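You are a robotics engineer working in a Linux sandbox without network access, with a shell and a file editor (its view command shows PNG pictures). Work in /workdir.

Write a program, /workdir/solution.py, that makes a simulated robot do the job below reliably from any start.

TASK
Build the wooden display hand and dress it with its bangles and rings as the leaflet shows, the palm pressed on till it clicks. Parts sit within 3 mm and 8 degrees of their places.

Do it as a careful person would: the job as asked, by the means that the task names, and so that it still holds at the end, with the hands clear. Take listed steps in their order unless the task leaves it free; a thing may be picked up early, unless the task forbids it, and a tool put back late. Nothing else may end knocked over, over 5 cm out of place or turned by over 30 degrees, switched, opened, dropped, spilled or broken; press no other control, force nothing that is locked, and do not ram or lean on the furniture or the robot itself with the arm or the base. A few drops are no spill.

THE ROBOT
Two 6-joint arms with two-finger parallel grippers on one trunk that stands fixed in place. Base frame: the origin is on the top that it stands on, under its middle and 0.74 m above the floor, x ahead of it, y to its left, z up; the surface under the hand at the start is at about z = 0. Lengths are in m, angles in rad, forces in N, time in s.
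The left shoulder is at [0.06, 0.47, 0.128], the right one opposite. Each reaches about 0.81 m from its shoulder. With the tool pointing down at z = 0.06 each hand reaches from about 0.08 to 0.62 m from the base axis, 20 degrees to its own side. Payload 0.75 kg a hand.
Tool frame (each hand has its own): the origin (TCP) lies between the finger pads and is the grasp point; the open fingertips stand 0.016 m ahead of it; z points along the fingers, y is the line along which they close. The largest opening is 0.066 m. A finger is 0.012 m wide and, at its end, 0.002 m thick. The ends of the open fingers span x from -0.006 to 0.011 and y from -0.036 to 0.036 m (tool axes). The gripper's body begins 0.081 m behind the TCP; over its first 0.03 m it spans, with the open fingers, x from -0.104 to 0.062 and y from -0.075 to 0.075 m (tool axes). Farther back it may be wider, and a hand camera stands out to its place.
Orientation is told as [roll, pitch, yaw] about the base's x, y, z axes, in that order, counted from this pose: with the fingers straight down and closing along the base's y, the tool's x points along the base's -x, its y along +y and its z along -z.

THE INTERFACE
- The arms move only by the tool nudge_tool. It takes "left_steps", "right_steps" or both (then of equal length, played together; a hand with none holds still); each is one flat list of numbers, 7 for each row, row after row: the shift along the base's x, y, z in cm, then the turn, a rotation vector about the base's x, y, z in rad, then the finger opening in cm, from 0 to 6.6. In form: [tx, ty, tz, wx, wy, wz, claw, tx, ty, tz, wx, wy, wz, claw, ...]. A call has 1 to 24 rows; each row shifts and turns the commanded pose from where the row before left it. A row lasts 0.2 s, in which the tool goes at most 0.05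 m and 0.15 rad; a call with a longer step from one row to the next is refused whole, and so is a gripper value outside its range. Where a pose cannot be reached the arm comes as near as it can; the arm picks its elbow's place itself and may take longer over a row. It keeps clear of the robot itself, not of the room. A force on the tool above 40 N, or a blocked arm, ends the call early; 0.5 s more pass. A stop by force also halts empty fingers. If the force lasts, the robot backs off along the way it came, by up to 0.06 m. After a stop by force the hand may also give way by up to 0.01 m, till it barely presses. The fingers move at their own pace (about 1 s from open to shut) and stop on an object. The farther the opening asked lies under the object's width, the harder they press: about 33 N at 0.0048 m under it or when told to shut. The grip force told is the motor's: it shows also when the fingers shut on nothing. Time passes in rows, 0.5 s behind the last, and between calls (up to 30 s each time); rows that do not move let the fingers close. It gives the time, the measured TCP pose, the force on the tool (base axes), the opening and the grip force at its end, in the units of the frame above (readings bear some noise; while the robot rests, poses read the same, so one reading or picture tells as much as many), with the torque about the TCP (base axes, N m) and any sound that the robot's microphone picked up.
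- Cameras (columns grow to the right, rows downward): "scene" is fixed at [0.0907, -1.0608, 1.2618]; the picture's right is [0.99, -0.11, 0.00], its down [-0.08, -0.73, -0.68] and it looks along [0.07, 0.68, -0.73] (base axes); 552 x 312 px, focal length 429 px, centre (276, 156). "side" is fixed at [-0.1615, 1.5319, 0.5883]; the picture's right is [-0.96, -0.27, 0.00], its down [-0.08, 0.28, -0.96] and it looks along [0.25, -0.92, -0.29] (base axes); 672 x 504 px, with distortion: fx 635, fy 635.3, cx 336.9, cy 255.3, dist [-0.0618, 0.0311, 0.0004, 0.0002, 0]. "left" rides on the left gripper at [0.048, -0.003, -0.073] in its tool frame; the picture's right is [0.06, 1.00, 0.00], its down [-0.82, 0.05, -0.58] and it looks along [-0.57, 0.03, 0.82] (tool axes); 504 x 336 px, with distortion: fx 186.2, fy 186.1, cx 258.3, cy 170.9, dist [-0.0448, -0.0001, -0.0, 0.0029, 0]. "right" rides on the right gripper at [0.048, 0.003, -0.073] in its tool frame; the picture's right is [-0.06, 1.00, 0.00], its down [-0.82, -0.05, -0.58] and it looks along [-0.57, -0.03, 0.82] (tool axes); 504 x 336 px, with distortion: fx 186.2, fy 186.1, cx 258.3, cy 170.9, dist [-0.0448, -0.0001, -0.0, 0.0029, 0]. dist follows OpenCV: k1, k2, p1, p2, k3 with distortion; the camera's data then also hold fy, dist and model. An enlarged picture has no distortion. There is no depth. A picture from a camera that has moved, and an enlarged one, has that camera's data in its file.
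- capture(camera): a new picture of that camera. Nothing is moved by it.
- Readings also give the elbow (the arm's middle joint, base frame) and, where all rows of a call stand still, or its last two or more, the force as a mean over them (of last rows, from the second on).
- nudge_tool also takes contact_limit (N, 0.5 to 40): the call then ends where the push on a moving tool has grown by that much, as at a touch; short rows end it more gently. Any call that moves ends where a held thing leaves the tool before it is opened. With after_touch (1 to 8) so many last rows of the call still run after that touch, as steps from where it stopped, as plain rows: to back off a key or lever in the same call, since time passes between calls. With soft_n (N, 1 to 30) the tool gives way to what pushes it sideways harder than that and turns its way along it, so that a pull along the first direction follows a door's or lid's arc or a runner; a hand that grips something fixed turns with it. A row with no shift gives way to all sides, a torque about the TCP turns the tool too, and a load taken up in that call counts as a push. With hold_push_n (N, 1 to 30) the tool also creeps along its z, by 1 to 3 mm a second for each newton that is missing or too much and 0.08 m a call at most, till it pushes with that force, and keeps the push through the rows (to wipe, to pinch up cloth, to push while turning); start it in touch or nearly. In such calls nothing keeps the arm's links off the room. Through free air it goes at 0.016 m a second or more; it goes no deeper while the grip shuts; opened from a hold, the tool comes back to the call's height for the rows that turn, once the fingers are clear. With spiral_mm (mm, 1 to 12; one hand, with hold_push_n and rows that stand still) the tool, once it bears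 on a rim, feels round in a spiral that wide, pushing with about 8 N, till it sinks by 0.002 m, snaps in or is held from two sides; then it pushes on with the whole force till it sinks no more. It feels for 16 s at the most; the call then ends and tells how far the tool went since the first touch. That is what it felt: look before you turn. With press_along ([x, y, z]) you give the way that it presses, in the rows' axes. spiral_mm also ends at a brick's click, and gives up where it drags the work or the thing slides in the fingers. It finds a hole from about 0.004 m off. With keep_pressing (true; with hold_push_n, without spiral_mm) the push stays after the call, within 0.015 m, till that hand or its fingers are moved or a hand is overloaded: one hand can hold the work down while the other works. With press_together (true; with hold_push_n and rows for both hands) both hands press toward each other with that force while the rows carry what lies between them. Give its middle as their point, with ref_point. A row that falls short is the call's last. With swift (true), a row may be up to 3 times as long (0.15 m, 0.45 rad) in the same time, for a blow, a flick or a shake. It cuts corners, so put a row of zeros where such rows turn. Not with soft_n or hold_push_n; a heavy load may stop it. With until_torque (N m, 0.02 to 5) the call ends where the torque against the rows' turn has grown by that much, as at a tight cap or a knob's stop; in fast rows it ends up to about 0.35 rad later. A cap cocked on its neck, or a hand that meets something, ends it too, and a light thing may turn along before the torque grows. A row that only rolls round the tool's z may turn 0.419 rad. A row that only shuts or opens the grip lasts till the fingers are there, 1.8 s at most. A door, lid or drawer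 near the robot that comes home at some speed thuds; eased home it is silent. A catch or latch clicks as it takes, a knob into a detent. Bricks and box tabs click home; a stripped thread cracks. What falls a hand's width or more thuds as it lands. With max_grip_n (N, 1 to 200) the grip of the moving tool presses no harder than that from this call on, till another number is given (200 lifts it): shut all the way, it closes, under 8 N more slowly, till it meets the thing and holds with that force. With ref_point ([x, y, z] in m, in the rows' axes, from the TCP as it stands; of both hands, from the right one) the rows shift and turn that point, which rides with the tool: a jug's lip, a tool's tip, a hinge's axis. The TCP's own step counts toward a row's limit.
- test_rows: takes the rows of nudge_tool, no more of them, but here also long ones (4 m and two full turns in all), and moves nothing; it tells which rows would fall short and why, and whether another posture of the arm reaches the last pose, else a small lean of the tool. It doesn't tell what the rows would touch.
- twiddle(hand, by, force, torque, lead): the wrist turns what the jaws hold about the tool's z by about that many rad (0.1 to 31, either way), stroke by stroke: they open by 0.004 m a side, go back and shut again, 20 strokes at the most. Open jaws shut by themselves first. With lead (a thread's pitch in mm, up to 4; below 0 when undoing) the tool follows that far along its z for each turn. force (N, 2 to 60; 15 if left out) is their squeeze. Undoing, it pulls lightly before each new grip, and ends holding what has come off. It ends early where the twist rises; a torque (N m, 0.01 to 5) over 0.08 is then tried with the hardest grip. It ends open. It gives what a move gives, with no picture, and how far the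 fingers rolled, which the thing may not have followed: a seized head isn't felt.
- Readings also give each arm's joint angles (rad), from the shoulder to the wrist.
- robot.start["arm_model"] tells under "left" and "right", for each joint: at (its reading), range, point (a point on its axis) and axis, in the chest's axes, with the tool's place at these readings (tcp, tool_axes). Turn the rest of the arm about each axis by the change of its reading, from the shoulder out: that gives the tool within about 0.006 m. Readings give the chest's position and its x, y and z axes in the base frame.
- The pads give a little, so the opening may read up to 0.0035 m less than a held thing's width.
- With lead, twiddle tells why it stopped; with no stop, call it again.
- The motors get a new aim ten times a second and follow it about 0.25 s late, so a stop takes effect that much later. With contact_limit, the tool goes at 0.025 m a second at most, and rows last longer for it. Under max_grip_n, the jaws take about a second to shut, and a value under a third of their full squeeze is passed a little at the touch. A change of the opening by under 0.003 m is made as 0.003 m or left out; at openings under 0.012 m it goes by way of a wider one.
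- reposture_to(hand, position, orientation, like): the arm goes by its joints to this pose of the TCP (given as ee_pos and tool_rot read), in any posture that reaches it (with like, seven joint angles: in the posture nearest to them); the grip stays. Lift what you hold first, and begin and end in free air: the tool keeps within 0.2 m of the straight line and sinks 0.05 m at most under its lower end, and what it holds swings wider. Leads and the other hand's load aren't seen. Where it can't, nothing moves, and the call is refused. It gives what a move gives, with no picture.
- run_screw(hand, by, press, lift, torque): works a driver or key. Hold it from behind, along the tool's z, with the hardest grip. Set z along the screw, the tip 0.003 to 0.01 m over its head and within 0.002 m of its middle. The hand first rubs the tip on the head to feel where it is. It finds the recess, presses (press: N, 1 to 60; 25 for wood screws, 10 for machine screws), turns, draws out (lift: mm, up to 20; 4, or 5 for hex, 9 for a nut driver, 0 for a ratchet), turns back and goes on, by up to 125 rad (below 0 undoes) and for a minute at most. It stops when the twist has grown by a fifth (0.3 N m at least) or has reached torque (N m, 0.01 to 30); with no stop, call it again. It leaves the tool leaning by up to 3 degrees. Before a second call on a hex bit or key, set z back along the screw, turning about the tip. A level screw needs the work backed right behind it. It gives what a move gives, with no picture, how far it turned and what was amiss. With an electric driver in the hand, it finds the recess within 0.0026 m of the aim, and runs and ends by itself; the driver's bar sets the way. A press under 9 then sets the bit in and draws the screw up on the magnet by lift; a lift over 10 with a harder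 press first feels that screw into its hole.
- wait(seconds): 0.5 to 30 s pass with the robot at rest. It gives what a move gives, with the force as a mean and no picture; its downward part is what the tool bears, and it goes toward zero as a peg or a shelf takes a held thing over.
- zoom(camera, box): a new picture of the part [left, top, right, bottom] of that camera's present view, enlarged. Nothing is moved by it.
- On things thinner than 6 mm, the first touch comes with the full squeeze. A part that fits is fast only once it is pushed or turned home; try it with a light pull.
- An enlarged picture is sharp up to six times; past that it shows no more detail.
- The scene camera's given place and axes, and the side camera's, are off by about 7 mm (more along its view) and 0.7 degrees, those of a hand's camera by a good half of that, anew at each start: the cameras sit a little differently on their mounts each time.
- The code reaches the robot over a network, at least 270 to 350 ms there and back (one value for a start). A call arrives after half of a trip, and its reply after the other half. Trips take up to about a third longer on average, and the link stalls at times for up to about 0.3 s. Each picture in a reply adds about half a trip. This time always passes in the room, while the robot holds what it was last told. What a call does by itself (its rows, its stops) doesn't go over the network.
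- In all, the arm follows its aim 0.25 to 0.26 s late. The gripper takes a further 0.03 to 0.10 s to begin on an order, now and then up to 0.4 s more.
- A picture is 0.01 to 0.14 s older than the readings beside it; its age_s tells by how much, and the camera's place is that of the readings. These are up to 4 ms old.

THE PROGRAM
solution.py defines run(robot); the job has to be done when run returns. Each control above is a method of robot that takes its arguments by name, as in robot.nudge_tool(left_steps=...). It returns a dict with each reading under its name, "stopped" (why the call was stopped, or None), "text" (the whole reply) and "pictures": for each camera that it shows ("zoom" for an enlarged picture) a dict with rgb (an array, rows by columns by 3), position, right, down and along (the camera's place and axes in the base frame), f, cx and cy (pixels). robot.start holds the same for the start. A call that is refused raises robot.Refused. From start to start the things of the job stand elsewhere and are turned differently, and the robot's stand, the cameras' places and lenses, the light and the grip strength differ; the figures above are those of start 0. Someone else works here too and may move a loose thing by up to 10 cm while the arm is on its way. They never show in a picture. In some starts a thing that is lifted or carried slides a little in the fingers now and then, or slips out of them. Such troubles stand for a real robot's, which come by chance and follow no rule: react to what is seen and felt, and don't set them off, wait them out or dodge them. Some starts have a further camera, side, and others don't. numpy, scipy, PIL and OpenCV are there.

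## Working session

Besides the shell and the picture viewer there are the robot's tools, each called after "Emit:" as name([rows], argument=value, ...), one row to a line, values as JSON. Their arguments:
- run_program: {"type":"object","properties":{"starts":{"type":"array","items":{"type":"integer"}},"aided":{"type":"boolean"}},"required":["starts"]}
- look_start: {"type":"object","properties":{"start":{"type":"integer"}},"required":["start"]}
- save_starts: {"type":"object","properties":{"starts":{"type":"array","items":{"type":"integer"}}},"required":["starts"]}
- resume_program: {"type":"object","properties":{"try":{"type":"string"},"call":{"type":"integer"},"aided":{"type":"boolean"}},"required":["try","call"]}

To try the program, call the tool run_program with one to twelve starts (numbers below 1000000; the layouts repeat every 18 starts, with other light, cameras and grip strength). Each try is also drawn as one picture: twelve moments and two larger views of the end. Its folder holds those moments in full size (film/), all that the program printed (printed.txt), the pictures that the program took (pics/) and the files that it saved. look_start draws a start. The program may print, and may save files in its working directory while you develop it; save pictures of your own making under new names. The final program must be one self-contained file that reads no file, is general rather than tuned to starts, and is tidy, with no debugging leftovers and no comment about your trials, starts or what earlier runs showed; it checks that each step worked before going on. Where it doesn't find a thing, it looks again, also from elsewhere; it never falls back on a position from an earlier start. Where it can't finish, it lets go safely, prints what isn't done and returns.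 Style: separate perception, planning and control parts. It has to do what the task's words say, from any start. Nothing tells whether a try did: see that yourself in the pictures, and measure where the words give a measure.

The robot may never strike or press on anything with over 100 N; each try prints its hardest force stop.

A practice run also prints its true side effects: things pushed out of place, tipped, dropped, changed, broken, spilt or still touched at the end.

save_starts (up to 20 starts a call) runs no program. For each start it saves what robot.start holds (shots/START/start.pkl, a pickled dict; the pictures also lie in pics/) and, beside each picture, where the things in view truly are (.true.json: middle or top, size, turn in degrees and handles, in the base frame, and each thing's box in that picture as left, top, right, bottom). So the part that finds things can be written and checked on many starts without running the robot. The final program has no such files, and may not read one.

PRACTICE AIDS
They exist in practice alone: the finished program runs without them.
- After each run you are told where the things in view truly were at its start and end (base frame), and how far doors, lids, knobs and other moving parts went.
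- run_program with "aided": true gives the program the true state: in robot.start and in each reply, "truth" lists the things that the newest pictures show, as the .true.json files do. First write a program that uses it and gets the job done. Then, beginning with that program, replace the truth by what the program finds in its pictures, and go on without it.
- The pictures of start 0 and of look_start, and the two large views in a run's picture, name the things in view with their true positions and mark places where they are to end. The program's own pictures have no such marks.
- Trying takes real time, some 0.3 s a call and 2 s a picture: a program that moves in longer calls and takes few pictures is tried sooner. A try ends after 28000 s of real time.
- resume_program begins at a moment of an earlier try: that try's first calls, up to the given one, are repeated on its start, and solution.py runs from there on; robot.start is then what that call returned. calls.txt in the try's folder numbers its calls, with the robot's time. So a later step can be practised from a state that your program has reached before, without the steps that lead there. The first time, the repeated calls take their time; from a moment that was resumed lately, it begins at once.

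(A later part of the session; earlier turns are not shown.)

```bash
cd /workdir && cat src/40_pictures.py src/45_table.py src/50_belief.py
```

```text
# ======================================================================================
# Perception: pictures and outlines
# ======================================================================================

CONTRAST = np.array([[0.33, 0.33, 0.33], [1.1, -1.1, 0], [0.55, 0.55, -1.1]], np.float32)


def camera_pose(data):
    axes = np.c_[data["right"], data["down"], data["along"]]
    return pose(data["position"], Rotation.from_matrix(axes).as_matrix())


class Picture:
    """A picture without distortion."""

    def __init__(self, data, camera):
        self.camera = camera
        self.f = data["f"]
        self.centre = np.array([data["cx"], data["cy"]]) - 0.5
        self.rgb = np.ascontiguousarray(data["rgb"])
        self.size = np.array(self.rgb.shape[1::-1])
        if "dist" in data:
            lens = [np.array([[self.f, 0, self.centre[0]], [0, fy, self.centre[1]], [0, 0, 1]])
                    for fy in (data["fy"], self.f)]
            self.rgb = cv2.undistort(self.rgb, lens[0], np.array(data["dist"], float), None, lens[1])
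        self.tones = cv2.GaussianBlur(self.rgb.astype(np.float32), (0, 0), 0.7) @ CONTRAST.T
        self._ridges = None

    def project(self, points):
        return points[..., :2] / np.maximum(points[..., 2:], MM) * self.f + self.centre

    def rays(self, pixels):
        return (np.asarray(pixels) - self.centre) / self.f

    def holds(self, pixels, border=3):
        return ((pixels >= border) & (pixels <= self.size - 1 - border)).all(-1)

    def silhouette(self, shape, placed):
        mask = np.zeros(self.size[::-1], np.uint8)
        quads = apply(placed, shape.quads)
        for quad in self.project(quads[(quads[..., 2] > 0.005).all(1)]):
            cv2.fillConvexPoly(mask, np.round(quad).astype(np.int32), 1)
        return mask

    def across(self, image, pixels, normals, offsets):
        """Image values along short lines through the pixels."""
        grid = (pixels[:, None] + normals[:, None] * np.asarray(offsets)[None, :, None]).astype(np.float32)
        return cv2.remap(image, grid[..., 0], grid[..., 1], cv2.INTER_LINEAR, borderMode=cv2.BORDER_REPLICATE)

    def steps(self, pixels, normals, reach, keep=4):
        """Offsets and strengths of the strongest colour steps along each normal."""
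        offsets = np.arange(-reach - 2, reach + 3.0)
        along = normals[:, ::-1] * (1.2, -1.2)
        tones = sum(self.across(self.tones, pixels + k * along, normals, offsets) for k in (-1, 0, 1)) / 3
        slope = norm(tones[:, 2:] - tones[:, :-2])
        left, mid, right = slope[:, :-2], slope[:, 1:-1], slope[:, 2:]
        strength = np.where((mid > left) & (mid >= right), mid / (tones[:, 2:-2, 0] + 60), 0)
        where = offsets[2:-2] + np.clip((right - left) / np.maximum(4 * mid - 2 * left - 2 * right, 1e-6), -0.5, 0.5)
        best = np.argsort(-strength, 1)[:, :keep]
        return np.take_along_axis(where, best, 1), np.take_along_axis(strength, best, 1)

    def ridges(self):
        """For eight directions, how clearly an edge runs across that direction at each pixel."""
        if self._ridges is None:
            gx, gy = (cv2.Sobel(self.tones, -1, a, 1 - a, scale=0.25) / (self.tones[..., :1] + 60) for a in (1, 0))
            xx, xy, yy = (gx * gx).sum(2), (gx * gy).sum(2), (gy * gy).sum(2)
            power = xx + yy + 1e-9
            clear = np.minimum(np.sqrt(power) / 0.16, 1)
            self._ridges = []
            for a in np.arange(8, dtype=np.float32) * np.float32(np.pi / 4):
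                ridge = clear * np.maximum(((xx - yy) * np.cos(a) + 2 * xy * np.sin(a)) / power, 0) ** 2
                self._ridges.append(cv2.GaussianBlur(ridge, (0, 0), 1.2) - 0.6 * cv2.blur(ridge, (15, 15)))
        return self._ridges

    def match(self, pixels, normals, reach):
        """How well an outline fits at each shift within reach."""
        kinds = np.round(np.arctan2(normals[:, 1], normals[:, 0]) / (np.pi / 8)).astype(int) % 8
        ridges = [np.pad(ridge, reach) for ridge in self.ridges()]
        score = np.zeros((2 * reach + 1,) * 2, np.float32)
        for (x, y), kind in zip(np.round(pixels).astype(int), kinds):
            score += ridges[kind][y:y + 2 * reach + 1, x:x + 2 * reach + 1]
        return score / max(len(pixels), 1)


class Outline:
    """The edges of a shape that a picture should show, given all that may hide them."""

    def __init__(self, picture, shape, placed, others=(), spacing=4.0):
        self.picture = picture
        self.points, self.along, rim = shape.edges(inverse(placed)[:3, 3], spacing / picture.f)
        seen, pixels, normals = self.at(placed)
        beside = picture.rays(pixels + 0.4 * normals)
        show = shape.depth(placed, beside) > seen[:, 2] - 1.5 * MM
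        whole = max(show.sum(), 1)
        show &= picture.holds(pixels) & (seen[:, 2] > 0.02)
        for other, where in others:
            middle = apply(where, other.middle)
            near = show & (norm(np.cross(unit(seen), middle)) < other.radius)
            if near.any():
                show[near] = other.depth(where, beside[near]) > seen[near, 2] - 1.5 * MM
        self.points, self.along, self.rim = self.points[show], self.along[show], rim[show]
        self.share = show.sum() / whole

    def __len__(self):
        return len(self.points)

    def at(self, placed):
        """The points in the camera's frame, their pixels and their outward normals."""
        seen, along = apply(placed, self.points), self.along @ placed[:3, :3].T
        tangent = unit(along[:, :2] * seen[:, 2:] - seen[:, :2] * along[:, 2:])
        return seen, self.picture.project(seen), tangent[:, ::-1] * (-1, 1)

    def slopes(self, placed, seen, normals):
        """Pixels moved along the normals by a twist of the shape in its own frame."""
        g = np.c_[normals, -(normals * seen[:, :2]).sum(1) / seen[:, 2]] * (self.picture.f / seen[:, 2:])
        g = g @ placed[:3, :3]
        return np.c_[g, np.cross(self.points, g)]


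class Fit:
    """A shape laid on a picture's edges, starting from an expected pose and its covariance."""

    def __init__(self, picture, shape, expected, cov, others=()):
        self.picture, self.shape, self.others = picture, shape, others
        self.expected, self.cov = expected, cov + np.eye(6) * 1e-10
        self.twist, self.placed = np.zeros(6), expected
        self.support = self.share = self.surprise = 0.0
        self.score = -np.inf
        self.scale = picture.f / max(apply(expected, shape.middle)[2], 0.03)
        self.spacing = float(np.clip(shape.radius * self.scale / 22, 1.5, 6))
        if self.trace():
            self.descend(self.shift())

    def descend(self, off):
        """Close in on the edges; while that fails, begin again with a longer search."""
        start, reaches = copy(self), (60, 36, 22, 13, 8, 4, 3)
        for first in (8, 13, 22, 60):
            if self.support > 0.93 or first > max(4 * off, 8):
                break
            trial = copy(start)
            if all(trial.refine(reach) for reach in reaches if reach <= first) and trial.judge() > self.score:
                vars(self).update(vars(trial))

    def trace(self):
        self.outline = Outline(self.picture, self.shape, self.placed, self.others, self.spacing)
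        self.share = self.outline.share
        return len(self.outline) >= 12

    def solve(self, slopes, offsets, weights, blur):
        """One Gauss-Newton step. Neighbouring points err alike, and all edges may lie a little wide."""
        weights = weights * min(1, 25 / len(weights)) / (blur ** 2 + (0.12 * MM * self.scale) ** 2)
        weighted = slopes * weights[:, None]
        wide, total = weighted.sum(0), weights.sum() + 1 / 0.35 ** 2
        self.information = weighted.T @ slopes - np.outer(wide, wide) / total
        pull = weighted.T @ offsets - wide * (weights @ offsets) / total
        twist = self.cov @ np.linalg.solve(np.eye(6) + self.information @ self.cov,
                                           pull + self.information @ self.twist)
        self.pull = pull - self.information @ (twist - self.twist)
        self.twist, self.placed = twist, self.expected @ twist_pose(twist)

    def shift(self):
        """Slide the whole outline to where it fits best. Returns how far its points may still be off."""
        seen, pixels, normals = self.outline.at(self.placed)
        slopes = self.outline.slopes(self.placed, seen, normals)
        sway = np.array([self.outline.slopes(self.placed, seen, np.tile(axis, (len(seen), 1))).mean(0)
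                         for axis in np.eye(2)])
        spread = sway @ self.cov @ sway.T + np.eye(2)
        reach = int(min(4 * np.sqrt(spread.diagonal().max()) + 2, 90))
        grid = np.stack(np.meshgrid(*[np.arange(-reach, reach + 1)] * 2), -1)
        left = self.cov - self.cov @ sway.T @ np.linalg.solve(spread, sway @ self.cov)
        off = np.percentile(np.sqrt(np.abs((slopes @ left * slopes).sum(1))), 90)
        score = cv2.GaussianBlur(self.picture.match(pixels, normals, reach), (0, 0), 1 + reach / 40)
        score *= 1 / (1 + 0.04 * (grid @ np.linalg.inv(spread) * grid).sum(-1))
        self.solve(slopes, normals @ grid.reshape(-1, 2)[score.argmax()], np.ones(len(seen)), 3.0)
        return off

    def refine(self, reach):
        if not self.trace():
            return False
        _, start, normals = self.outline.at(self.placed)
        offsets, strength = self.picture.steps(start, normals, reach)
        for width in np.geomspace(reach / 1.5, reach / 3.5, 4):
            seen, pixels, _ = self.outline.at(self.placed)
            gaps = offsets - ((pixels - start) * normals).sum(1)[:, None]
            odds = np.minimum(strength / 0.15, 1) ** 2 * np.exp(-0.5 * (gaps / width) ** 2)
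            self.weights = odds.sum(1) / (odds.sum(1) + 0.12)
            self.solve(self.outline.slopes(self.placed, seen, normals),
                       (odds * gaps).sum(1) / (odds.sum(1) + 1e-12), self.weights, width / 2)
        return True

    def judge(self):
        """Support is the share of the silhouette that lies on edges; surprise is in standard deviations.

        The score is the length of outline, in pixels, that lies on edges, less the length that does not.
        """
        rim = self.outline.rim
        self.score = float((2 * self.weights - 0.9).sum() * self.spacing)
        self.support = float((self.weights[rim] > 0.4).mean()) if rim.any() else 0.0
        self.surprise = float(np.sqrt(self.twist @ np.linalg.solve(self.cov, self.twist)))
        return self.score


# ======================================================================================
# Perception: colours on the table
# ======================================================================================

TABLE_LOW, TABLE_HIGH = np.array([-0.17, -0.62]), np.array([0.72, 0.62])
LOOKS = {"wood": lambda light, red, yellow: (yellow + 0.3 * np.maximum(light, 0) > 0.1) & (abs(red + 0.02) < 0.23),
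         "resin": lambda light, red, yellow: ((red > 0.15) | (red < -0.25) & (yellow > 0)
                                              | (light > 0.1) & (light - red - 2 * yellow > 0.3) & (yellow < 0.05)),
         "iron": lambda light, red, yellow: red + yellow + 0.3 * light < -0.2,
         "metal": lambda light, red, yellow: (abs(yellow) > 0.12) | (red + yellow < -0.12) | (light > 0.25),
         "card": lambda light, red, yellow: light > 0.25}


def tints(rgb, table):
    """Lightness, redness and yellowness of colours, compared with the table's."""
    r, g, b = np.moveaxis(np.log((rgb / np.maximum(table, 1) + 0.1) / 1.1), -1, 0)
    return (r + g + b) / 3, r - g, g - b


def disc(radius):
    return cv2.getStructuringElement(cv2.MORPH_ELLIPSE, (2 * radius + 1,) * 2)


class TableView:
    """A wide picture laid on the table top. Pixels are open where they show the top or something unknown."""

    def __init__(self, picture, camera):
        self.picture, self.eye, self.view = picture, camera[:3, 3], inverse(camera)
        rays = picture.rays(np.stack(np.meshgrid(*map(np.arange, picture.size)), -1))
        self.rays = rays @ camera[:3, :2].T + camera[:3, 2]
        self.depth = self.eye[2] / np.maximum(-self.rays[..., 2], 0.01)
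        ground = self.eye[:2] + self.rays[..., :2] * self.depth[..., None]
        self.open = ((ground > TABLE_LOW) & (ground < TABLE_HIGH)).all(-1) & (unit(self.rays)[..., 2] < -0.45)
        self.open &= picture.rgb.any(-1)
        self.smooth = cv2.GaussianBlur(picture.rgb.astype(np.float32), (0, 0), 0.7)

    def cover(self, shape, placed, border):
        """Close the pixels of a shape, whose pose in the camera is given."""
        self.open &= cv2.dilate(self.picture.silhouette(shape, placed), disc(border)) == 0

    def cover_balls(self, balls):
        sights = unit(self.rays).astype(np.float32)
        for *middle, radius in balls - (*self.eye, 0):
            self.open &= sights @ np.float32(middle) < np.sqrt(max(np.dot(middle, middle) - radius ** 2, 0))

    def shows(self, points):
        """Which points lie well inside the open pixels."""
        pixels = self.picture.project(apply(self.view, points))
        inner = cv2.distanceTransform(np.pad(self.open, 1).astype(np.uint8), cv2.DIST_L2, 5)[1:-1, 1:-1] > 14
        x, y = np.clip(pixels, 0, self.picture.size - 1).astype(int).T
        return inner[y, x]

    def spots(self, part, height):
        """Points at this height where a patch has about the part's colour and girth, the likeliest first."""
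        if self.open.sum() < 2000:
            return []
        mask = LOOKS[part.material](*tints(self.smooth, np.median(self.smooth[self.open], 0))) & self.open
        mask = cv2.morphologyEx(mask.astype(np.uint8), cv2.MORPH_CLOSE, disc(1 + int(part.girth / 0.018)))
        for contour in cv2.findContours(mask, cv2.RETR_EXTERNAL, cv2.CHAIN_APPROX_SIMPLE)[0]:
            cv2.fillPoly(mask, [cv2.convexHull(contour) if part.shape in (BANGLE, RING) else contour], 1)
        inside = cv2.distanceTransform(np.pad(mask, 1), cv2.DIST_L2, 5)[1:-1, 1:-1]
        girth = inside * self.depth * (1 - height / self.eye[2]) / self.picture.f / part.girth
        count, labels, _, middles = cv2.connectedComponentsWithStats((girth > 0.55).astype(np.uint8))
        spots = []
        for k in range(1, count):
            x, y = np.round(middles[k]).astype(int)
            misfit = abs(np.log(girth[labels == k].max()))
            if misfit < 0.5 and self.rays[y, x, 2] < 0:
                spots.append((misfit, self.eye + self.rays[y, x] * (height - self.eye[2]) / self.rays[y, x, 2]))
        return [spot for _, spot in sorted(spots, key=lambda spot: spot[0])[:3]]


# ======================================================================================
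# Perception: what is believed about the arms, the cameras and the things
# ======================================================================================


def spread(shift, turn):
    """Standard deviations of a twist, from mm and degrees (one value, or one for each axis)."""
    return np.r_[np.broadcast_to(shift, 3) * MM, np.broadcast_to(turn, 3) * DEG]


def adjoint(T):
    R = T[:3, :3]
    return np.block([[R, np.cross(T[:3, 3], R.T).T], [np.zeros((3, 3)), R]])


class Belief:
    """A Kalman filter over the joints' errors and a tree of poses that hangs on the table and the hands."""

    OFFSET = np.array([1, 1, 1, 3, 3, 2]) * DEG
    GIVE = np.array([0, 2, 3, 15, 15, 0]) * 1e-3
    SLACK = np.array([2, 2.5, 3, 6, 6, 4]) * 1e-3

    def __init__(self, arms):
        self.arms = arms
        self.cov = np.zeros((0, 0))
        self.spans, self.parents, self.locals = {}, {}, {}
        self.missing = []
        self.errors = {side: np.zeros(18) for side in arms}
        self.joints = {side: arm.joints for side, arm in arms.items()}
        for side in arms:
            self.grow(side, np.r_[self.OFFSET, self.GIVE, self.SLACK])

    def __contains__(self, name):
        """Whether the place of a thing, and of all that it rests on, is known."""
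        known = name in self.locals and name not in self.missing
        return known and (self.parents[name] not in KIT or self.parents[name] in self)

    def grow(self, name, deviations):
        n = len(self.cov)
        self.spans[name] = span = slice(n, n + len(deviations))
        self.cov = np.pad(self.cov, (0, len(deviations)))
        self.cov[span, span] = np.diag(deviations ** 2)

    def things(self):
        return [name for name in self.locals if name in KIT and name in self]

    def lacks_parts(self):
        return any(name not in SCENERY for name in self.missing)

    def root(self, name):
        """The hand that a thing hangs on, or None."""
        while name in self.locals:
            name = self.parents[name]
        return name

    def bearers(self, name):
        """All that a thing rests on or hangs from, the lowest first."""
        parent = self.parents.get(name)
        return [] if parent is None else [*self.bearers(parent), parent]

    def resting_on(self, bearer):
        return [name for name in self.things() if bearer in self.bearers(name)]

    def put(self, name, parent, local, deviations, pivot=None):
        """Believe a pose afresh. The deviations are along the parent's axes."""
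        if name not in self.spans:
            self.grow(name, np.zeros(6))
        self.cov[self.spans[name]] = 0
        self.cov[:, self.spans[name]] = 0
        self.parents[name], self.locals[name] = parent, local
        self.loosen(name, deviations, pivot)

    def loosen(self, name, deviations, pivot=None):
        """The thing may have moved this much, turning about a point of its parent."""
        local, span = self.locals[name], self.spans[name]
        A = adjoint(inverse(local) @ pose(local[:3, 3] if pivot is None else pivot))
        self.cov[span, span] += A @ np.diag(deviations ** 2) @ A.T

    def hang(self, name, parent, deviations, pivot=None):
        self.put(name, parent, self.between(parent, name), deviations, pivot)

    def turn(self, name, angle):
        """Turn a thing about its own axis and keep what is known of its place."""
        change, span = pose((0, 0, 0), rz(angle)), self.spans[name]
        A = adjoint(inverse(change))
        self.locals[name] = self.locals[name] @ change
        self.cov[span] = A @ self.cov[span]
        self.cov[:, span] = self.cov[:, span] @ A.T

    def rename(self, old, new):
        """Deal the same names out anew."""
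        for table in (self.spans, self.parents, self.locals):
            table.update(dict(zip(new, [table[name] for name in old])))

    def error_map(self, side, joints):
        """Joint errors are an offset, a bend under the arm's weight and slack that changes with the posture."""
        return np.hstack([np.eye(6), np.diag(self.arms[side].kin.burden(joints)), np.eye(6)])

    def joint_error(self, side, joints):
        return self.error_map(side, joints) @ self.errors[side]

    def true_joints(self, side):
        joints = self.arms[side].joints
        return joints + self.joint_error(side, joints)

    def pose(self, name):
        if name is None:
            return np.eye(4)
        if name in self.arms:
            return self.arms[name].kin.forward(self.true_joints(name))
        return self.pose(self.parents[name]) @ self.locals[name]

    def between(self, a, b):
        return inverse(self.pose(a)) @ self.pose(b)

    def middle(self, name):
        return apply(self.pose(name), KIT[name].shape.middle)

    def motion(self, name):
        """How each unknown moves a frame, as a twist in the base frame."""
        J = np.zeros((6, len(self.cov)))
        while name in self.locals:
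            J[:, self.spans[name]] = adjoint(self.pose(name))
            name = self.parents[name]
        if name is not None:
            _, points, axes = self.arms[name].kin.chain(self.true_joints(name))
            J[:, self.spans[name]] = np.c_[np.cross(points, axes), axes].T @ self.error_map(name, self.arms[name].joints)
        return J

    def relative(self, a, b):
        return adjoint(inverse(self.pose(b))) @ (self.motion(b) - self.motion(a))

    def doubt(self, a, b):
        """Covariance of b's pose as seen from a, in b's frame."""
        J = self.relative(a, b)
        return J @ self.cov @ J.T

    def unsettle(self):
        """Trust less what has been learnt so far."""
        for side in self.arms:
            self.cov[self.spans[side], self.spans[side]] += np.diag(np.r_[self.OFFSET, self.GIVE, self.SLACK] / 4) ** 2
        for name in self.things():
            if self.parents[name] is None:
                self.loosen(name, spread((3, 3, 0), (0, 0, 1)))

    def age(self):
        """Let the slack change by as much as the arms have moved."""
        for side, arm in self.arms.items():
            moved = np.abs(arm.joints - self.joints[side]).max()
            self.joints[side] = arm.joints
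            keep = np.exp(-moved / 0.6)
            span = slice(self.spans[side].stop - 6, self.spans[side].stop)
            self.errors[side] = self.errors[side] * np.r_[np.ones(12), np.full(6, keep)]
            self.cov[span] *= keep
            self.cov[:, span] *= keep
            self.cov[span, span] += np.diag((1 - keep ** 2) * self.SLACK ** 2 + 0.4e-3 ** 2)

    def absorb(self, name, fit):
        """Take in what a fit tells about a thing's pose in a camera."""
        camera, change = fit.picture.camera, np.zeros(len(self.cov))
        errors, locals_ = dict(self.errors), dict(self.locals)
        for _ in range(2):
            J = self.relative(camera, name)
            gap = pose_twist(inverse(self.between(camera, name)) @ fit.placed) + J @ change
            gain = self.cov @ J.T @ np.linalg.inv(np.eye(6) + fit.information @ J @ self.cov @ J.T)
            change = gain @ (fit.pull + fit.information @ gap)
            self.errors = {k: v + change[self.spans[k]] for k, v in errors.items()}
            self.locals = {k: v @ twist_pose(change[self.spans[k]]) for k, v in locals_.items()}
        self.cov = self.cov - gain @ fit.information @ J @ self.cov
        self.cov = (self.cov + self.cov.T) / 2
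```

```bash
cd /workdir && cat src/55_eyes.py src/57_finder.py
```

```text
class Eyes:
    """Takes pictures and keeps the belief in step with them."""

    def __init__(self, robot, arms, belief):
        self.robot, self.arms, self.belief = robot, arms, belief
        self.lenses, self.mounts = {}, {}
        for side, arm in arms.items():
            data = robot.start["pictures"][side]
            self.lenses[side] = data
            self.mounts[side] = inverse(arm.pose) @ camera_pose(data)
            belief.put(side + " camera", side, self.mounts[side], spread(3.5, 0.35))
            belief.put(side + " jaws", side, np.eye(4), spread(0.2, 0.1))

    def picture(self, side, points=None, margin=0.02):
        """A picture of a hand's camera, enlarged around the points if any are given."""
        lens = self.lenses[side]
        if points is None:
            data = self.robot.capture(camera=side)["pictures"][side]
        else:
            size = np.array(lens["rgb"].shape[1::-1], float)
            seen = apply(inverse(self.belief.pose(side + " camera")), points)
            depth = np.maximum(seen[:, 2:], 0.03)
            rays = np.clip(seen[:, :2] / depth, -2, 2)
            pixels = rays * (1 + lens["dist"][0] * norm(rays)[:, None] ** 2) * lens["f"] + (lens["cx"], lens["cy"])
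            pad = margin * lens["f"] / depth
            low, high = np.maximum((pixels - pad).min(0), 0), np.minimum((pixels + pad).max(0), size)
            half = size * np.clip(((high - low) / size).max(), 1 / 5, 0.95) / 2
            middle = np.clip((low + high) / 2, half, size - half)
            box = [round(float(x), 1) for x in (*(middle - half), *(middle + half))]
            data = self.robot.zoom(camera=side, box=box)["pictures"]["zoom"]
        arm, camera = self.arms[side], camera_pose(data)
        self.mounts[side] = stepped(self.mounts[side], 0.15 * step_between(self.mounts[side], inverse(arm.pose) @ camera))
        arm.stand_at(camera @ inverse(self.mounts[side]))
        self.belief.age()
        return Picture(data, side + " camera")

    def in_view(self, camera, but=()):
        """All shapes that may hide something, with their poses in the camera."""
        view = inverse(self.belief.pose(camera))
        shapes = [(KIT[name].shape, view @ self.belief.pose(name)) for name in self.belief.things() if name not in but]
        for side, arm in self.arms.items():
            hand = view @ self.belief.pose(side)
            shapes.append((jaws_shape(arm.opening, (72, 65, 52, 0)), hand))
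            if camera != side + " camera":
                shapes.append((GRIPPER_BODY, hand))
        return shapes

    def fit(self, picture, name):
        camera = picture.camera
        return Fit(picture, KIT[name].shape, self.belief.between(camera, name), self.belief.doubt(camera, name),
                   self.in_view(camera, [name]))

    def confirm(self, picture, name, least=0.55):
        """Whether the picture shows the thing about where it is believed; if so the belief is sharpened."""
        fit = self.fit(picture, name)
        seen = fit.support >= least and (fit.share >= 0.15 or len(fit.outline) > 40) and fit.surprise < 7
        if seen:
            self.belief.absorb(name, fit)
        return seen

    def follow_stand(self, picture, name):
        """Find a thing and all that it rests on again; they may have given a little."""
        stand = [*self.belief.bearers(name), name]
        self.belief.loosen(stand[0], spread((0.3, 0.3, 0.05), (0.03, 0.03, 0.15)))
        self.belief.loosen(name, spread((0.15, 0.15, 0.03), 0.1))
        return [self.confirm(picture, thing) for thing in stand][-1]

    def look(self, side, name, margin=0.02, least=0.55):
        """Whether a close picture shows the thing about where it is believed."""
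        picture = self.picture(side, apply(self.belief.pose(name), KIT[name].skin), margin)
        return self.confirm(picture, name, least)

    def find_jaws(self, picture, side):
        """Learn how a camera stands to a hand from the jaws in its view."""
        name, camera = side + " jaws", picture.camera
        fit = Fit(picture, jaws_shape(self.arms[side].opening, (42, 0)), self.belief.between(camera, name),
                  self.belief.doubt(camera, name))
        if fit.support > 0.88:
            self.belief.absorb(name, fit)
        return fit.support > 0.88


def resting_poses(name):
    """The ways in which a thing can rest on the table, each with the turns that look different."""
    tilts = (95, -95) if name == "palm" else (0, 90) if KIT[name].girth < 0.03 else (0,)
    for tilt in tilts:
        R = rx(tilt * DEG)
        rest = pose(UP * max(-(KIT[name].shape.corners @ R[2]).min(), 0), R)
        yaws = np.arange(0, 360, 15) if tilt or name in ("foot", "board", "case") else [0]
        yield [pose((0, 0, 0), rz(yaw * DEG)) @ rest for yaw in yaws]


class Finder:
    """Finds the things whose places are not known."""

    def __init__(self, belief, eyes):
        self.belief, self.eyes = belief, eyes
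        belief.missing = ["leaflet", "foot", "board", "palm", "wrist", *BANGLES, "case"]
        self.redness, self.leads, self.followed = {}, [], []
        self.cells = np.array([(x, y, 0) for x in np.arange(-0.1, 0.66, 0.05) for y in np.arange(-0.55, 0.56, 0.05)])
        self.seen = np.zeros(len(self.cells), bool)

    def miss(self, name):
        self.belief.missing = sorted({*self.belief.missing, name}, key=lambda name: (-KIT[name].girth, name))
        self.start_over()

    def start_over(self):
        self.seen[:], self.leads, self.followed = False, [], []

    def next_target(self, around):
        """Where to look next: at the unseen table around a point, then at patches that could not be made out."""
        unseen = self.cells[~self.seen]
        if len(unseen):
            target = unseen[((cdist(unseen, unseen) < 0.12) @ np.exp(-norm(unseen - around) / 0.12)).argmax()]
            self.seen |= norm(self.cells - target) < 0.06
            return target
        for name, spot in self.leads:
            if name in self.belief.missing and all(norm(spot - other) > 0.06 for other in self.followed):
                self.followed.append(spot)
                return spot if len(self.followed) < 6 else None
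        return None

    def best_guess(self, picture, name, parent, guesses, deviations, share=0.55):
        """The best fit that starts from one of the guessed poses, and that guess. Unlikely fits count for nothing."""
        belief, camera = self.belief, picture.camera
        view, doubt = belief.between(camera, parent), belief.doubt(camera, parent)
        others = self.eyes.in_view(camera, [name])
        fits = []
        for guess in guesses:
            A, own = adjoint(inverse(guess)), adjoint(pose((0, 0, 0), guess[:3, :3].T)) * deviations
            fit = Fit(picture, KIT[name].shape, view @ guess, A @ doubt @ A.T + own @ own.T, others)
            if fit.share < share or fit.surprise > 5:
                fit.support, fit.score = 0.0, -np.inf
            fits.append((fit, guess))
        return max(fits, key=lambda pair: pair[0].score)

    def locate(self, picture, name, guesses):
        """Believe the thing on the table if a guess leads to a good fit. Only a sure fit also corrects the arm."""
        turn = 7 if len(guesses) > 1 else 0
        level, loose = spread((30, 30, 0.3), (0.2, 0.2, turn)), spread((40, 40, 15), (3, 3, turn))
        fit, guess = self.best_guess(picture, name, None, guesses, loose if name in SCENERY else level)
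        if fit.support < (0.65 if name in BANGLES else 0.8):
            return False
        if name == "leaflet" and (fit.support < 0.9 or fit.share < 0.75):
            return False
        self.belief.put(name, None, guess, loose if name in SCENERY or fit.support < 0.88 else level)
        self.belief.absorb(name, fit)
        if name == "foot" and not self.face_foot(picture):
            return False
        if name in BANGLES:
            self.redness[name] = self.tint(picture, name)[1]
        self.belief.missing.remove(name)
        return True

    def face_foot(self, picture):
        """Turn the believed foot to where its bright name plate shows."""
        belief, angles = self.belief, np.arange(0, 360, 2) * DEG
        circle = np.c_[50.2 * np.sin(angles), -50.2 * np.cos(angles), np.full(180, FOOT_TOP)] * MM
        pixels = picture.project(apply(belief.between(picture.camera, "foot"), circle))
        tones = picture.across(picture.tones, pixels, pixels, [0])[:, 0]
        brass = (tones[:, 0] + 2 * tones[:, 2]) * picture.holds(pixels)
        brass = np.convolve(np.r_[brass[-14:], brass, brass[:14]], np.ones(29) / 29, "valid")
        if brass.max() < np.median(brass) + 60:
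            return False
        belief.turn("foot", angles[brass.argmax()])
        belief.loosen("foot", spread(0, (0, 0, 8)))
        return self.eyes.confirm(picture, "foot")

    def on_bearer(self, side, name, bearer, guesses):
        """Whether a part shows on its bearer, at its seat (the first guess) or above it."""
        belief = self.belief
        points = np.vstack([apply(belief.pose(bearer) @ T, KIT[name].skin) for T in (guesses[0], guesses[-1])])
        picture = self.eyes.picture(side, points)
        self.eyes.follow_stand(picture, bearer)
        play = spread((0.8, 0.8, 2.5), (2.5, 2.5, 2.5 if name == "palm" else 0))
        fit, guess = self.best_guess(picture, name, bearer, guesses, play, 0.25)
        if fit.support < 0.7 or (inverse(guesses[0]) @ belief.between(bearer, picture.camera) @ fit.placed)[2, 3] < -0.005:
            return False
        belief.put(name, bearer, guess, play)
        belief.absorb(name, fit)
        return True

    def tint(self, picture, name):
        """A thing's colour, compared with what lies around it."""
        mask = picture.silhouette(KIT[name].shape, self.belief.between(picture.camera, name))
        around = cv2.dilate(mask, disc(12)) > cv2.dilate(mask, disc(4))
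        return tints(picture.rgb[mask > 0].mean(0), np.median(picture.rgb[around], 0))

    def sort_bangles(self):
        self.belief.rename(sorted(BANGLES, key=self.redness.get, reverse=True), BANGLES)

    def read_board(self, side):
        """Tell the fingers on the board apart by their lengths, and the rings by their colours."""
        belief = self.belief
        picture = self.eyes.picture(side, apply(belief.pose("board"), block(110, 52, 0, 100).reshape(-1, 3) * MM), 0.01)
        if not self.eyes.confirm(picture, "board", 0.7):
            return False
        play, holes = spread((0.4, 0.4, 0.2), (1, 1, 0)), [pose(np.array(hole) * MM) for hole in BOARD_HOLES]
        fits = [[self.best_guess(picture, name, "board", [hole], play)[0] for hole in holes] for name in FINGERS]
        _, places = linear_sum_assignment([[-max(fit.score, 0) for fit in row] for row in fits])
        places[[0, 2]] = np.sort(places[[0, 2]])
        if min(row[k].support for row, k in zip(fits, places)) < 0.7:
            return False
        for name, k in zip(FINGERS, places):
            belief.put(name, "board", holes[k], play)
        rings = [name for name, _, _ in RINGS]
        for name, post in zip(rings, BOARD_POSTS):
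            belief.put(name, "board", pose(np.array(post) * MM), spread((0.6, 0.6, 0.2), 0.2))
        if not all(self.eyes.confirm(picture, name) for name in rings):
            return False
        belief.rename(sorted(rings, key=lambda name: -self.tint(picture, name)[2]), rings)
        return True

    def scan(self, side, room):
        """Take a wide picture, check the known things in it and look for the missing ones."""
        belief, eyes, camera = self.belief, self.eyes, side + " camera"
        picture = eyes.picture(side)
        eyes.find_jaws(picture, side)
        for name in sorted(belief.things(), key=lambda name: -KIT[name].girth):
            if belief.parents[name] is None and name not in SCENERY and KIT[name].girth > 0.02:
                eyes.confirm(picture, name, 0.85)
        if "leaflet" in belief.missing:
            self.locate(picture, "leaflet", [pose((x, y, 0), rz(yaw * DEG)) for x in (0.52, 0.6)
                                             for y in np.arange(-0.45, 0.5, 0.1) for yaw in (-105, -90, -75)])
        view = TableView(picture, belief.pose(camera))
        view.cover(jaws_shape(belief.arms[side].opening, (90, 65, 52, 0)), belief.between(camera, side), 6)
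        view.cover_balls(room.balls)
        self.seen |= view.shows(self.cells) | (room.distances(self.cells) < 0.02)
        covered = set()
        for name in [name for name in belief.missing if name != "leaflet"]:
            for known in set(belief.things()) - covered:
                view.cover(KIT[known].shape, belief.between(camera, known), 3)
                covered.add(known)
            self.examine(side, name, view, room)

    def examine(self, side, name, view, room):
        """Look closely at each patch that may be the thing."""
        shape, rests = KIT[name].shape, list(resting_poses(name))
        height = FOOT_TOP * MM if name == "foot" else apply(rests[0][0], shape.middle)[2]
        for spot in view.spots(KIT[name], height):
            if room.distances(spot[None])[0] < 0 or any(norm(spot - lead) < 1e-6 for _, lead in self.leads):
                continue
            picture = self.eyes.picture(side, spot[None], 1.1 * shape.radius + 0.015)
            for rest in rests:
                if self.locate(picture, name, [shifted(T, (spot - apply(T, shape.middle)) * (1, 1, 0)) for T in rest]):
                    return
            self.leads.append((name, spot))
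```

```bash
cd /workdir && cat src/65_plans.py 
```

```text
# ======================================================================================
# Planning: grasps, seats and the place of the foot
# ======================================================================================

TIP = np.array([JAW_X, 0, JAW_TIP]) * MM
STAND_OFF = pose((0, 0, -0.055))
TURNS = [pose((0, 0, 0), rz(a)) for a in np.arange(0, 360, 15) * DEG]
PLACES = np.array([(x, y, 0) for x in np.arange(0.16, 0.45, 0.04) for y in np.arange(-0.44, 0.45, 0.04)])


def in_metres(T):
    return pose(T[:3, 3] * MM, T[:3, :3])


class Grasp:
    """The tool's pose in a part's frame, with the opening before (mm), the part's width (mm) and the squeeze (N)."""

    def __init__(self, point, axes, beyond, opening, width, squeeze, merit, back=STAND_OFF):
        self.pose = pose(np.array(point) * MM, axes) @ pose(UP * beyond * MM - TIP)
        self.opening, self.width, self.squeeze, self.merit = opening * MM, width * MM, squeeze, merit
        self.back = back


def grasps(name):
    """The ways to hold a part; a round part may be turned freely in each."""
    def tilted(tilts, best):
        return [(tool_axes(0, t * DEG), abs(np.sin(t * DEG)), -abs(t - best) / 60) for t in tilts]

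    if name == "foot":
        return [Grasp((0, 0, z), rz(a) @ axes, 8, 30, 5, 200, merit - z / 100, pose(-UP * (150 - z) * MM))
                for z in (48, 108) for a in (0, np.pi) for axes, _, merit in tilted((0, 12, 25, 40), 10)]
    if name == "wrist":
        return [Grasp((0, 0, 42), axes, 6 * lean, 66, 56.5, 200, merit)
                for axes, lean, merit in tilted((-15, 0, 15, 30, 45, 60, 70), 20)]
    if name == "palm":
        socket = SOCKETS["thumb"]
        return [Grasp(apply(socket, (-1, 0, -4.5)), socket[:3, :3] @ rz(face * lean * DEG) @ rx(face * (90 + tilt) * DEG) @ rz(face * roll),
                      5.5, 29, 23.6, 200, -0.1 * roll - abs(lean - 19) / 30 - abs(tilt - 10) / 60)
                for face in (1, -1) for lean in (13, 19, 25) for tilt in (0, 10, 20) for roll in (np.pi / 2, -np.pi / 2)]
    if name in BANGLES:
        return [Grasp((0, y, 5.5 + 3 * lean), axes, 0, 22, 4.8, 200, merit)
                for y in (32.1, -32.1) for axes, lean, merit in tilted((-15, 0, 15, 30, 45), 10)]
    if name in DIGITS:
        radius, length, _ = DIGITS[name]
        return [Grasp((0, 0, 0.55 * length), axes, 4.5, 2 * radius + 14, 1.92 * radius, 200, merit)
                for axes, _, merit in tilted((0, 15, 30, 45, 60, 75), 30)]
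    return [Grasp((0, 0, 1.8 + 4 * lean), axes, 0, 33, 22.6, 18, merit)
            for axes, lean, merit in tilted((0, 10, 20, 30, 40, 50, 60), 20)]


class Seat:
    """A part's place on its bearer. Heights above it, in mm: where the two first meet, and where to let go."""

    def __init__(self, bearer, place, entry, release=0.0, nose=0.0):
        self.bearer, self.pose = bearer, in_metres(place)
        self.entry, self.release, self.nose = entry * MM, release * MM, UP * nose * MM

    def lifted(self, height):
        return self.pose @ pose(UP * height)


SEATS = {"wrist": Seat("foot", pose(UP * FOOT_TOP), ROD_TOP - FOOT_TOP),
         **{name: Seat("wrist", pose(UP * BANGLE_TOP * i), WRIST_TOP - BANGLE_TOP * i, 58 - BANGLE_TOP * i)
            for i, name in enumerate(BANGLES)},
         "palm": Seat("foot", pose(UP * (FOOT_TOP + WRIST_TOP)), ROD_TOP - FOOT_TOP - WRIST_TOP),
         **{name: Seat("palm", SOCKETS[name], PEG, nose=-PEG) for name in DIGITS},
         **{name: Seat(finger, pose(UP * RING_TOP * i), DIGITS[finger][1] - RING_TOP * i, 6)
            for name, finger, i in RINGS}}
PRESS_POINTS = {"palm": np.array([-5, 0, 92]) * MM, **{name: UP * size[1] * MM for name, size in DIGITS.items()}}
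HOVER = 0.03


def seat_offset(belief, name):
    """Where a part's leading end is in the frame of its seat, and by how much the part leans there."""
    seat = SEATS[name]
    T = inverse(seat.pose) @ belief.between(seat.bearer, name)
    return apply(T, seat.nose) - seat.nose, angle_between(T[:3, 2], UP)


def turns(name):
    return TURNS[:1] if name in ("palm", "foot") else TURNS


def ease(kin, poses, spare):
    """How well the joints follow a run of tool poses; minus infinity if they cannot."""
    joints = np.array([kin.solve(T) for T in poses])
    margin = min(kin.margin(q) for q in joints)
    if margin < spare or np.abs(np.diff(joints, axis=0)).max(initial=0) > 1:
        return -np.inf
    return 1.5 * np.sqrt(min(margin, 0.45) / 0.45) - np.abs(joints[0]) @ (0, 0, 0, 0.15, 0, 0.06)


def best_of(room, options, spare=0.04):
    """Of (merit, tool poses, choice), the rating and the choice that the arm manages best."""
    rated = [(merit + ease(room.kin, poses, spare), poses, choice) for merit, poses, choice in options]
    best = (-np.inf, None)
    for rating, poses, choice in sorted(rated, key=lambda option: -option[0]):
        if rating <= best[0]:
            break
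        clear = min(room.clearance(room.kin.solve(T), True) for T in poses)
        rating -= 1.5 * max(1 - clear / 0.025, 0)
        if clear > min(0.006, spare) and rating > best[0]:
            best = (rating, choice)
    return best


class Planner:
    """Chooses the hand, the grasp and the way onto the seat."""

    def __init__(self, belief):
        self.belief = belief
        self.failed = []

    def seat_poses(self, name, hold, bearer=None):
        """Tool poses over the seat, at the release and drawn back, for a tool pose in the part's frame."""
        seat = SEATS[name]
        bearer = self.belief.pose(seat.bearer) if bearer is None else bearer
        over, down = (bearer @ seat.lifted(height) @ hold for height in (seat.entry + HOVER, seat.release))
        return [over, down, down @ STAND_OFF]

    def seating(self, side, name, hold, width, spare):
        """Rating and turn of a held part on its seat."""
        room = Room(self.belief, side, width + 0.004, [name, "wrist"] if name in BANGLES else [name], True)
        return best_of(room, [(0, self.seat_poses(name, turn @ hold), turn) for turn in turns(name)], spare)

    def picking(self, side, name, grasp, spare):
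        """Rating and tool pose, in the part's frame, for taking it from where it is."""
        options, part = [], self.belief.pose(name)
        for turn in turns(name):
            T = part @ turn @ grasp.pose
            misses = sum(norm(step_between(T, other) * (20, 20, 20, 1, 1, 1)) < 0.3 for other in self.failed)
            if T[2, 2] < 0:
                options.append((grasp.merit - 0.3 * misses, [T @ STAND_OFF, T, shifted(T, UP * 0.05)], turn @ grasp.pose))
        return best_of(Room(self.belief, side, grasp.opening, [name], True), options, spare)

    def fetching(self, name):
        """Rating, and the side, grasp and tool pose in the part's frame that serve best for taking and seating."""
        best, choice = -np.inf, None
        for spare in (0.1, 0.03):
            for side in self.belief.arms:
                for grasp in sorted(grasps(name), key=lambda grasp: -grasp.merit):
                    rating, hold = self.picking(side, name, grasp, spare) if grasp.merit + 3 > best else (-np.inf, None)
                    if rating + 1.5 > best:
                        rating += self.seating(side, name, grasp.pose, grasp.width, spare)[0]
                        if rating > best:
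                            best, choice = rating, (side, grasp, hold)
            if choice:
                break
        return best, choice

    def pressing(self, name, point):
        """Side and tool pose, in the part's frame, that set the shut fingertips on a point of it."""
        choices = []
        for side in self.belief.arms:
            options = []
            for tilt in (0, 12, 24, 36):
                for turn in TURNS:
                    hold = pose(point, turn[:3, :3] @ tool_axes(0, tilt * DEG)) @ pose(-TIP)
                    poses = [self.belief.pose(name) @ shifted(hold, UP * h) for h in (0.04, 0.004)]
                    options.append((-tilt / 60, poses, (side, hold)))
            choices.append(best_of(Room(self.belief, side, 0.0, [name], True), options))
        return max(choices, key=lambda choice: choice[0])[1]

    def laying(self, side, name):
        """A tool pose that lays the held part on a free spot of the table."""
        room, hold = Room(self.belief, side, None, [name], True), self.belief.between(name, side)
        spots = PLACES[room.distances(PLACES) > KIT[name].shape.radius + 0.03]
        spots = spots[np.argsort(np.abs(norm(spots - room.kin.shoulder) - 0.38))[:40:5]]
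        rests = list(resting_poses(name))
        rests = rests[1][::2] if name in DIGITS else rests[0] + rests[1] if name == "palm" else rests[0]
        poses = [shifted(rest @ turn @ hold, spot - apply(rest, KIT[name].shape.middle) * (1, 1, 0))
                 for spot in spots for rest in rests for turn in turns(name)]
        return best_of(room, [(0, [shifted(T, UP * 0.05), T, T @ STAND_OFF], T) for T in poses if T[2, 2] < -0.2], 0.0)[1]


class FootPlanner:
    """Chooses where the foot should stand for the arms to reach all seats, and the strokes that slide it there."""

    def __init__(self, belief):
        self.belief = belief

    @staticmethod
    def way(start, goal, n=8):
        step = step_between(start, goal)
        return [stepped(start, step * share) for share in np.linspace(0, 1, n + 1)]

    def holds(self, name):
        """Arm, tool pose in the part's frame and rating of the best few ways to take a part."""
        planner = Planner(self.belief)
        holds = [(arm.kin, grasp.pose, planner.picking(side, name, grasp, 0.1)[0])
                 for side, arm in self.belief.arms.items() for grasp in grasps(name)]
        return sorted(holds, key=lambda hold: -hold[2])

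    def rehearse(self, foot):
        """Rating of the hardest steps if the foot stands like this."""
        belief = copy(self.belief)
        belief.locals, belief.parents = {**belief.locals, "foot": foot}, dict(belief.parents)
        ratings = []
        for name, seat in SEATS.items():
            if belief.parents[name] != seat.bearer and name in ("wrist", "palm", "thumb", "gold ring", "blue ring"):
                ratings.append(max(Planner(belief).fetching(name)[0], -3))
            belief.locals[name], belief.parents[name] = seat.pose, seat.bearer
        return min(ratings) / 2 + np.mean(ratings) - 8 * max(0.21 - foot[0, 3], 0)

    def place(self):
        """Rating and pose of the place where the foot serves best, of those that it can be slid to."""
        start, planner = levelled(self.belief.pose("foot")), Planner(self.belief)
        room = Room(self.belief, "left", None, ["foot", *self.belief.resting_on("foot")], True)
        palm_holds = [hold for hold in self.holds("palm")[:14:2] if np.isfinite(hold[2])]
        options = []
        for spot in [start[:3, 3], *PLACES[np.abs(PLACES[:, 1]) < 0.16]]:
            gaps = room.distances(np.linspace(start[:3, 3], spot, 20) + UP * 0.004) - 0.066
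            if gaps.min() < min(gaps[0], 0.022) - 0.002:
                continue
            reach = 5 * max(spot[0] - 0.28, 0) + 6 * max(0.21 - spot[0], 0) + 5 * max(abs(spot[1] - 0.03) - 0.04, 0)
            for turn in TURNS:
                goal = pose(spot, turn[:3, :3] @ start[:3, :3])
                effort = step_between(start, goal)
                effort = 1.5 * norm(effort[:3]) + 0.08 * norm(effort[3:]) + 0.3
                palm = max([rating + ease(kin, planner.seat_poses("palm", hold, goal), 0.1)
                            for kin, hold, rating in palm_holds], default=-np.inf)
                options.append((palm - reach - effort - 10 * max(0.04 - gaps[-1], 0), effort, goal))
        tried = [(self.rehearse(start), start)]
        for _, effort, goal in sorted(options, key=lambda option: -option[0]):
            if len(tried) < 8 and all(norm(step_between(goal, T) * (8, 8, 0, 0, 0, 1)) > 0.45 for _, T in tried[1:]):
                tried.append((self.rehearse(goal) - effort, goal))
        return max(tried, key=lambda pair: pair[0])

    def stroke(self, goal):
        """Side, grasp and the foot's poses for the stroke that gets it farthest toward its place."""
        way = self.way(levelled(self.belief.pose("foot")), goal)
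        choices = []
        for side in self.belief.arms:
            options = []
            for grasp in grasps("foot"):
                for n in range(2, len(way) + 1):
                    poses = [T @ grasp.pose for T in way[:n]]
                    options.append((grasp.merit + 0.3 * n, [poses[0] @ grasp.back, *poses, poses[-1] @ grasp.back],
                                    (side, grasp, way[:n])))
            choices.append(best_of(Room(self.belief, side, 0.03, ["foot"], True), options, 0.08))
        return max(choices, key=lambda choice: choice[0])[1]
```

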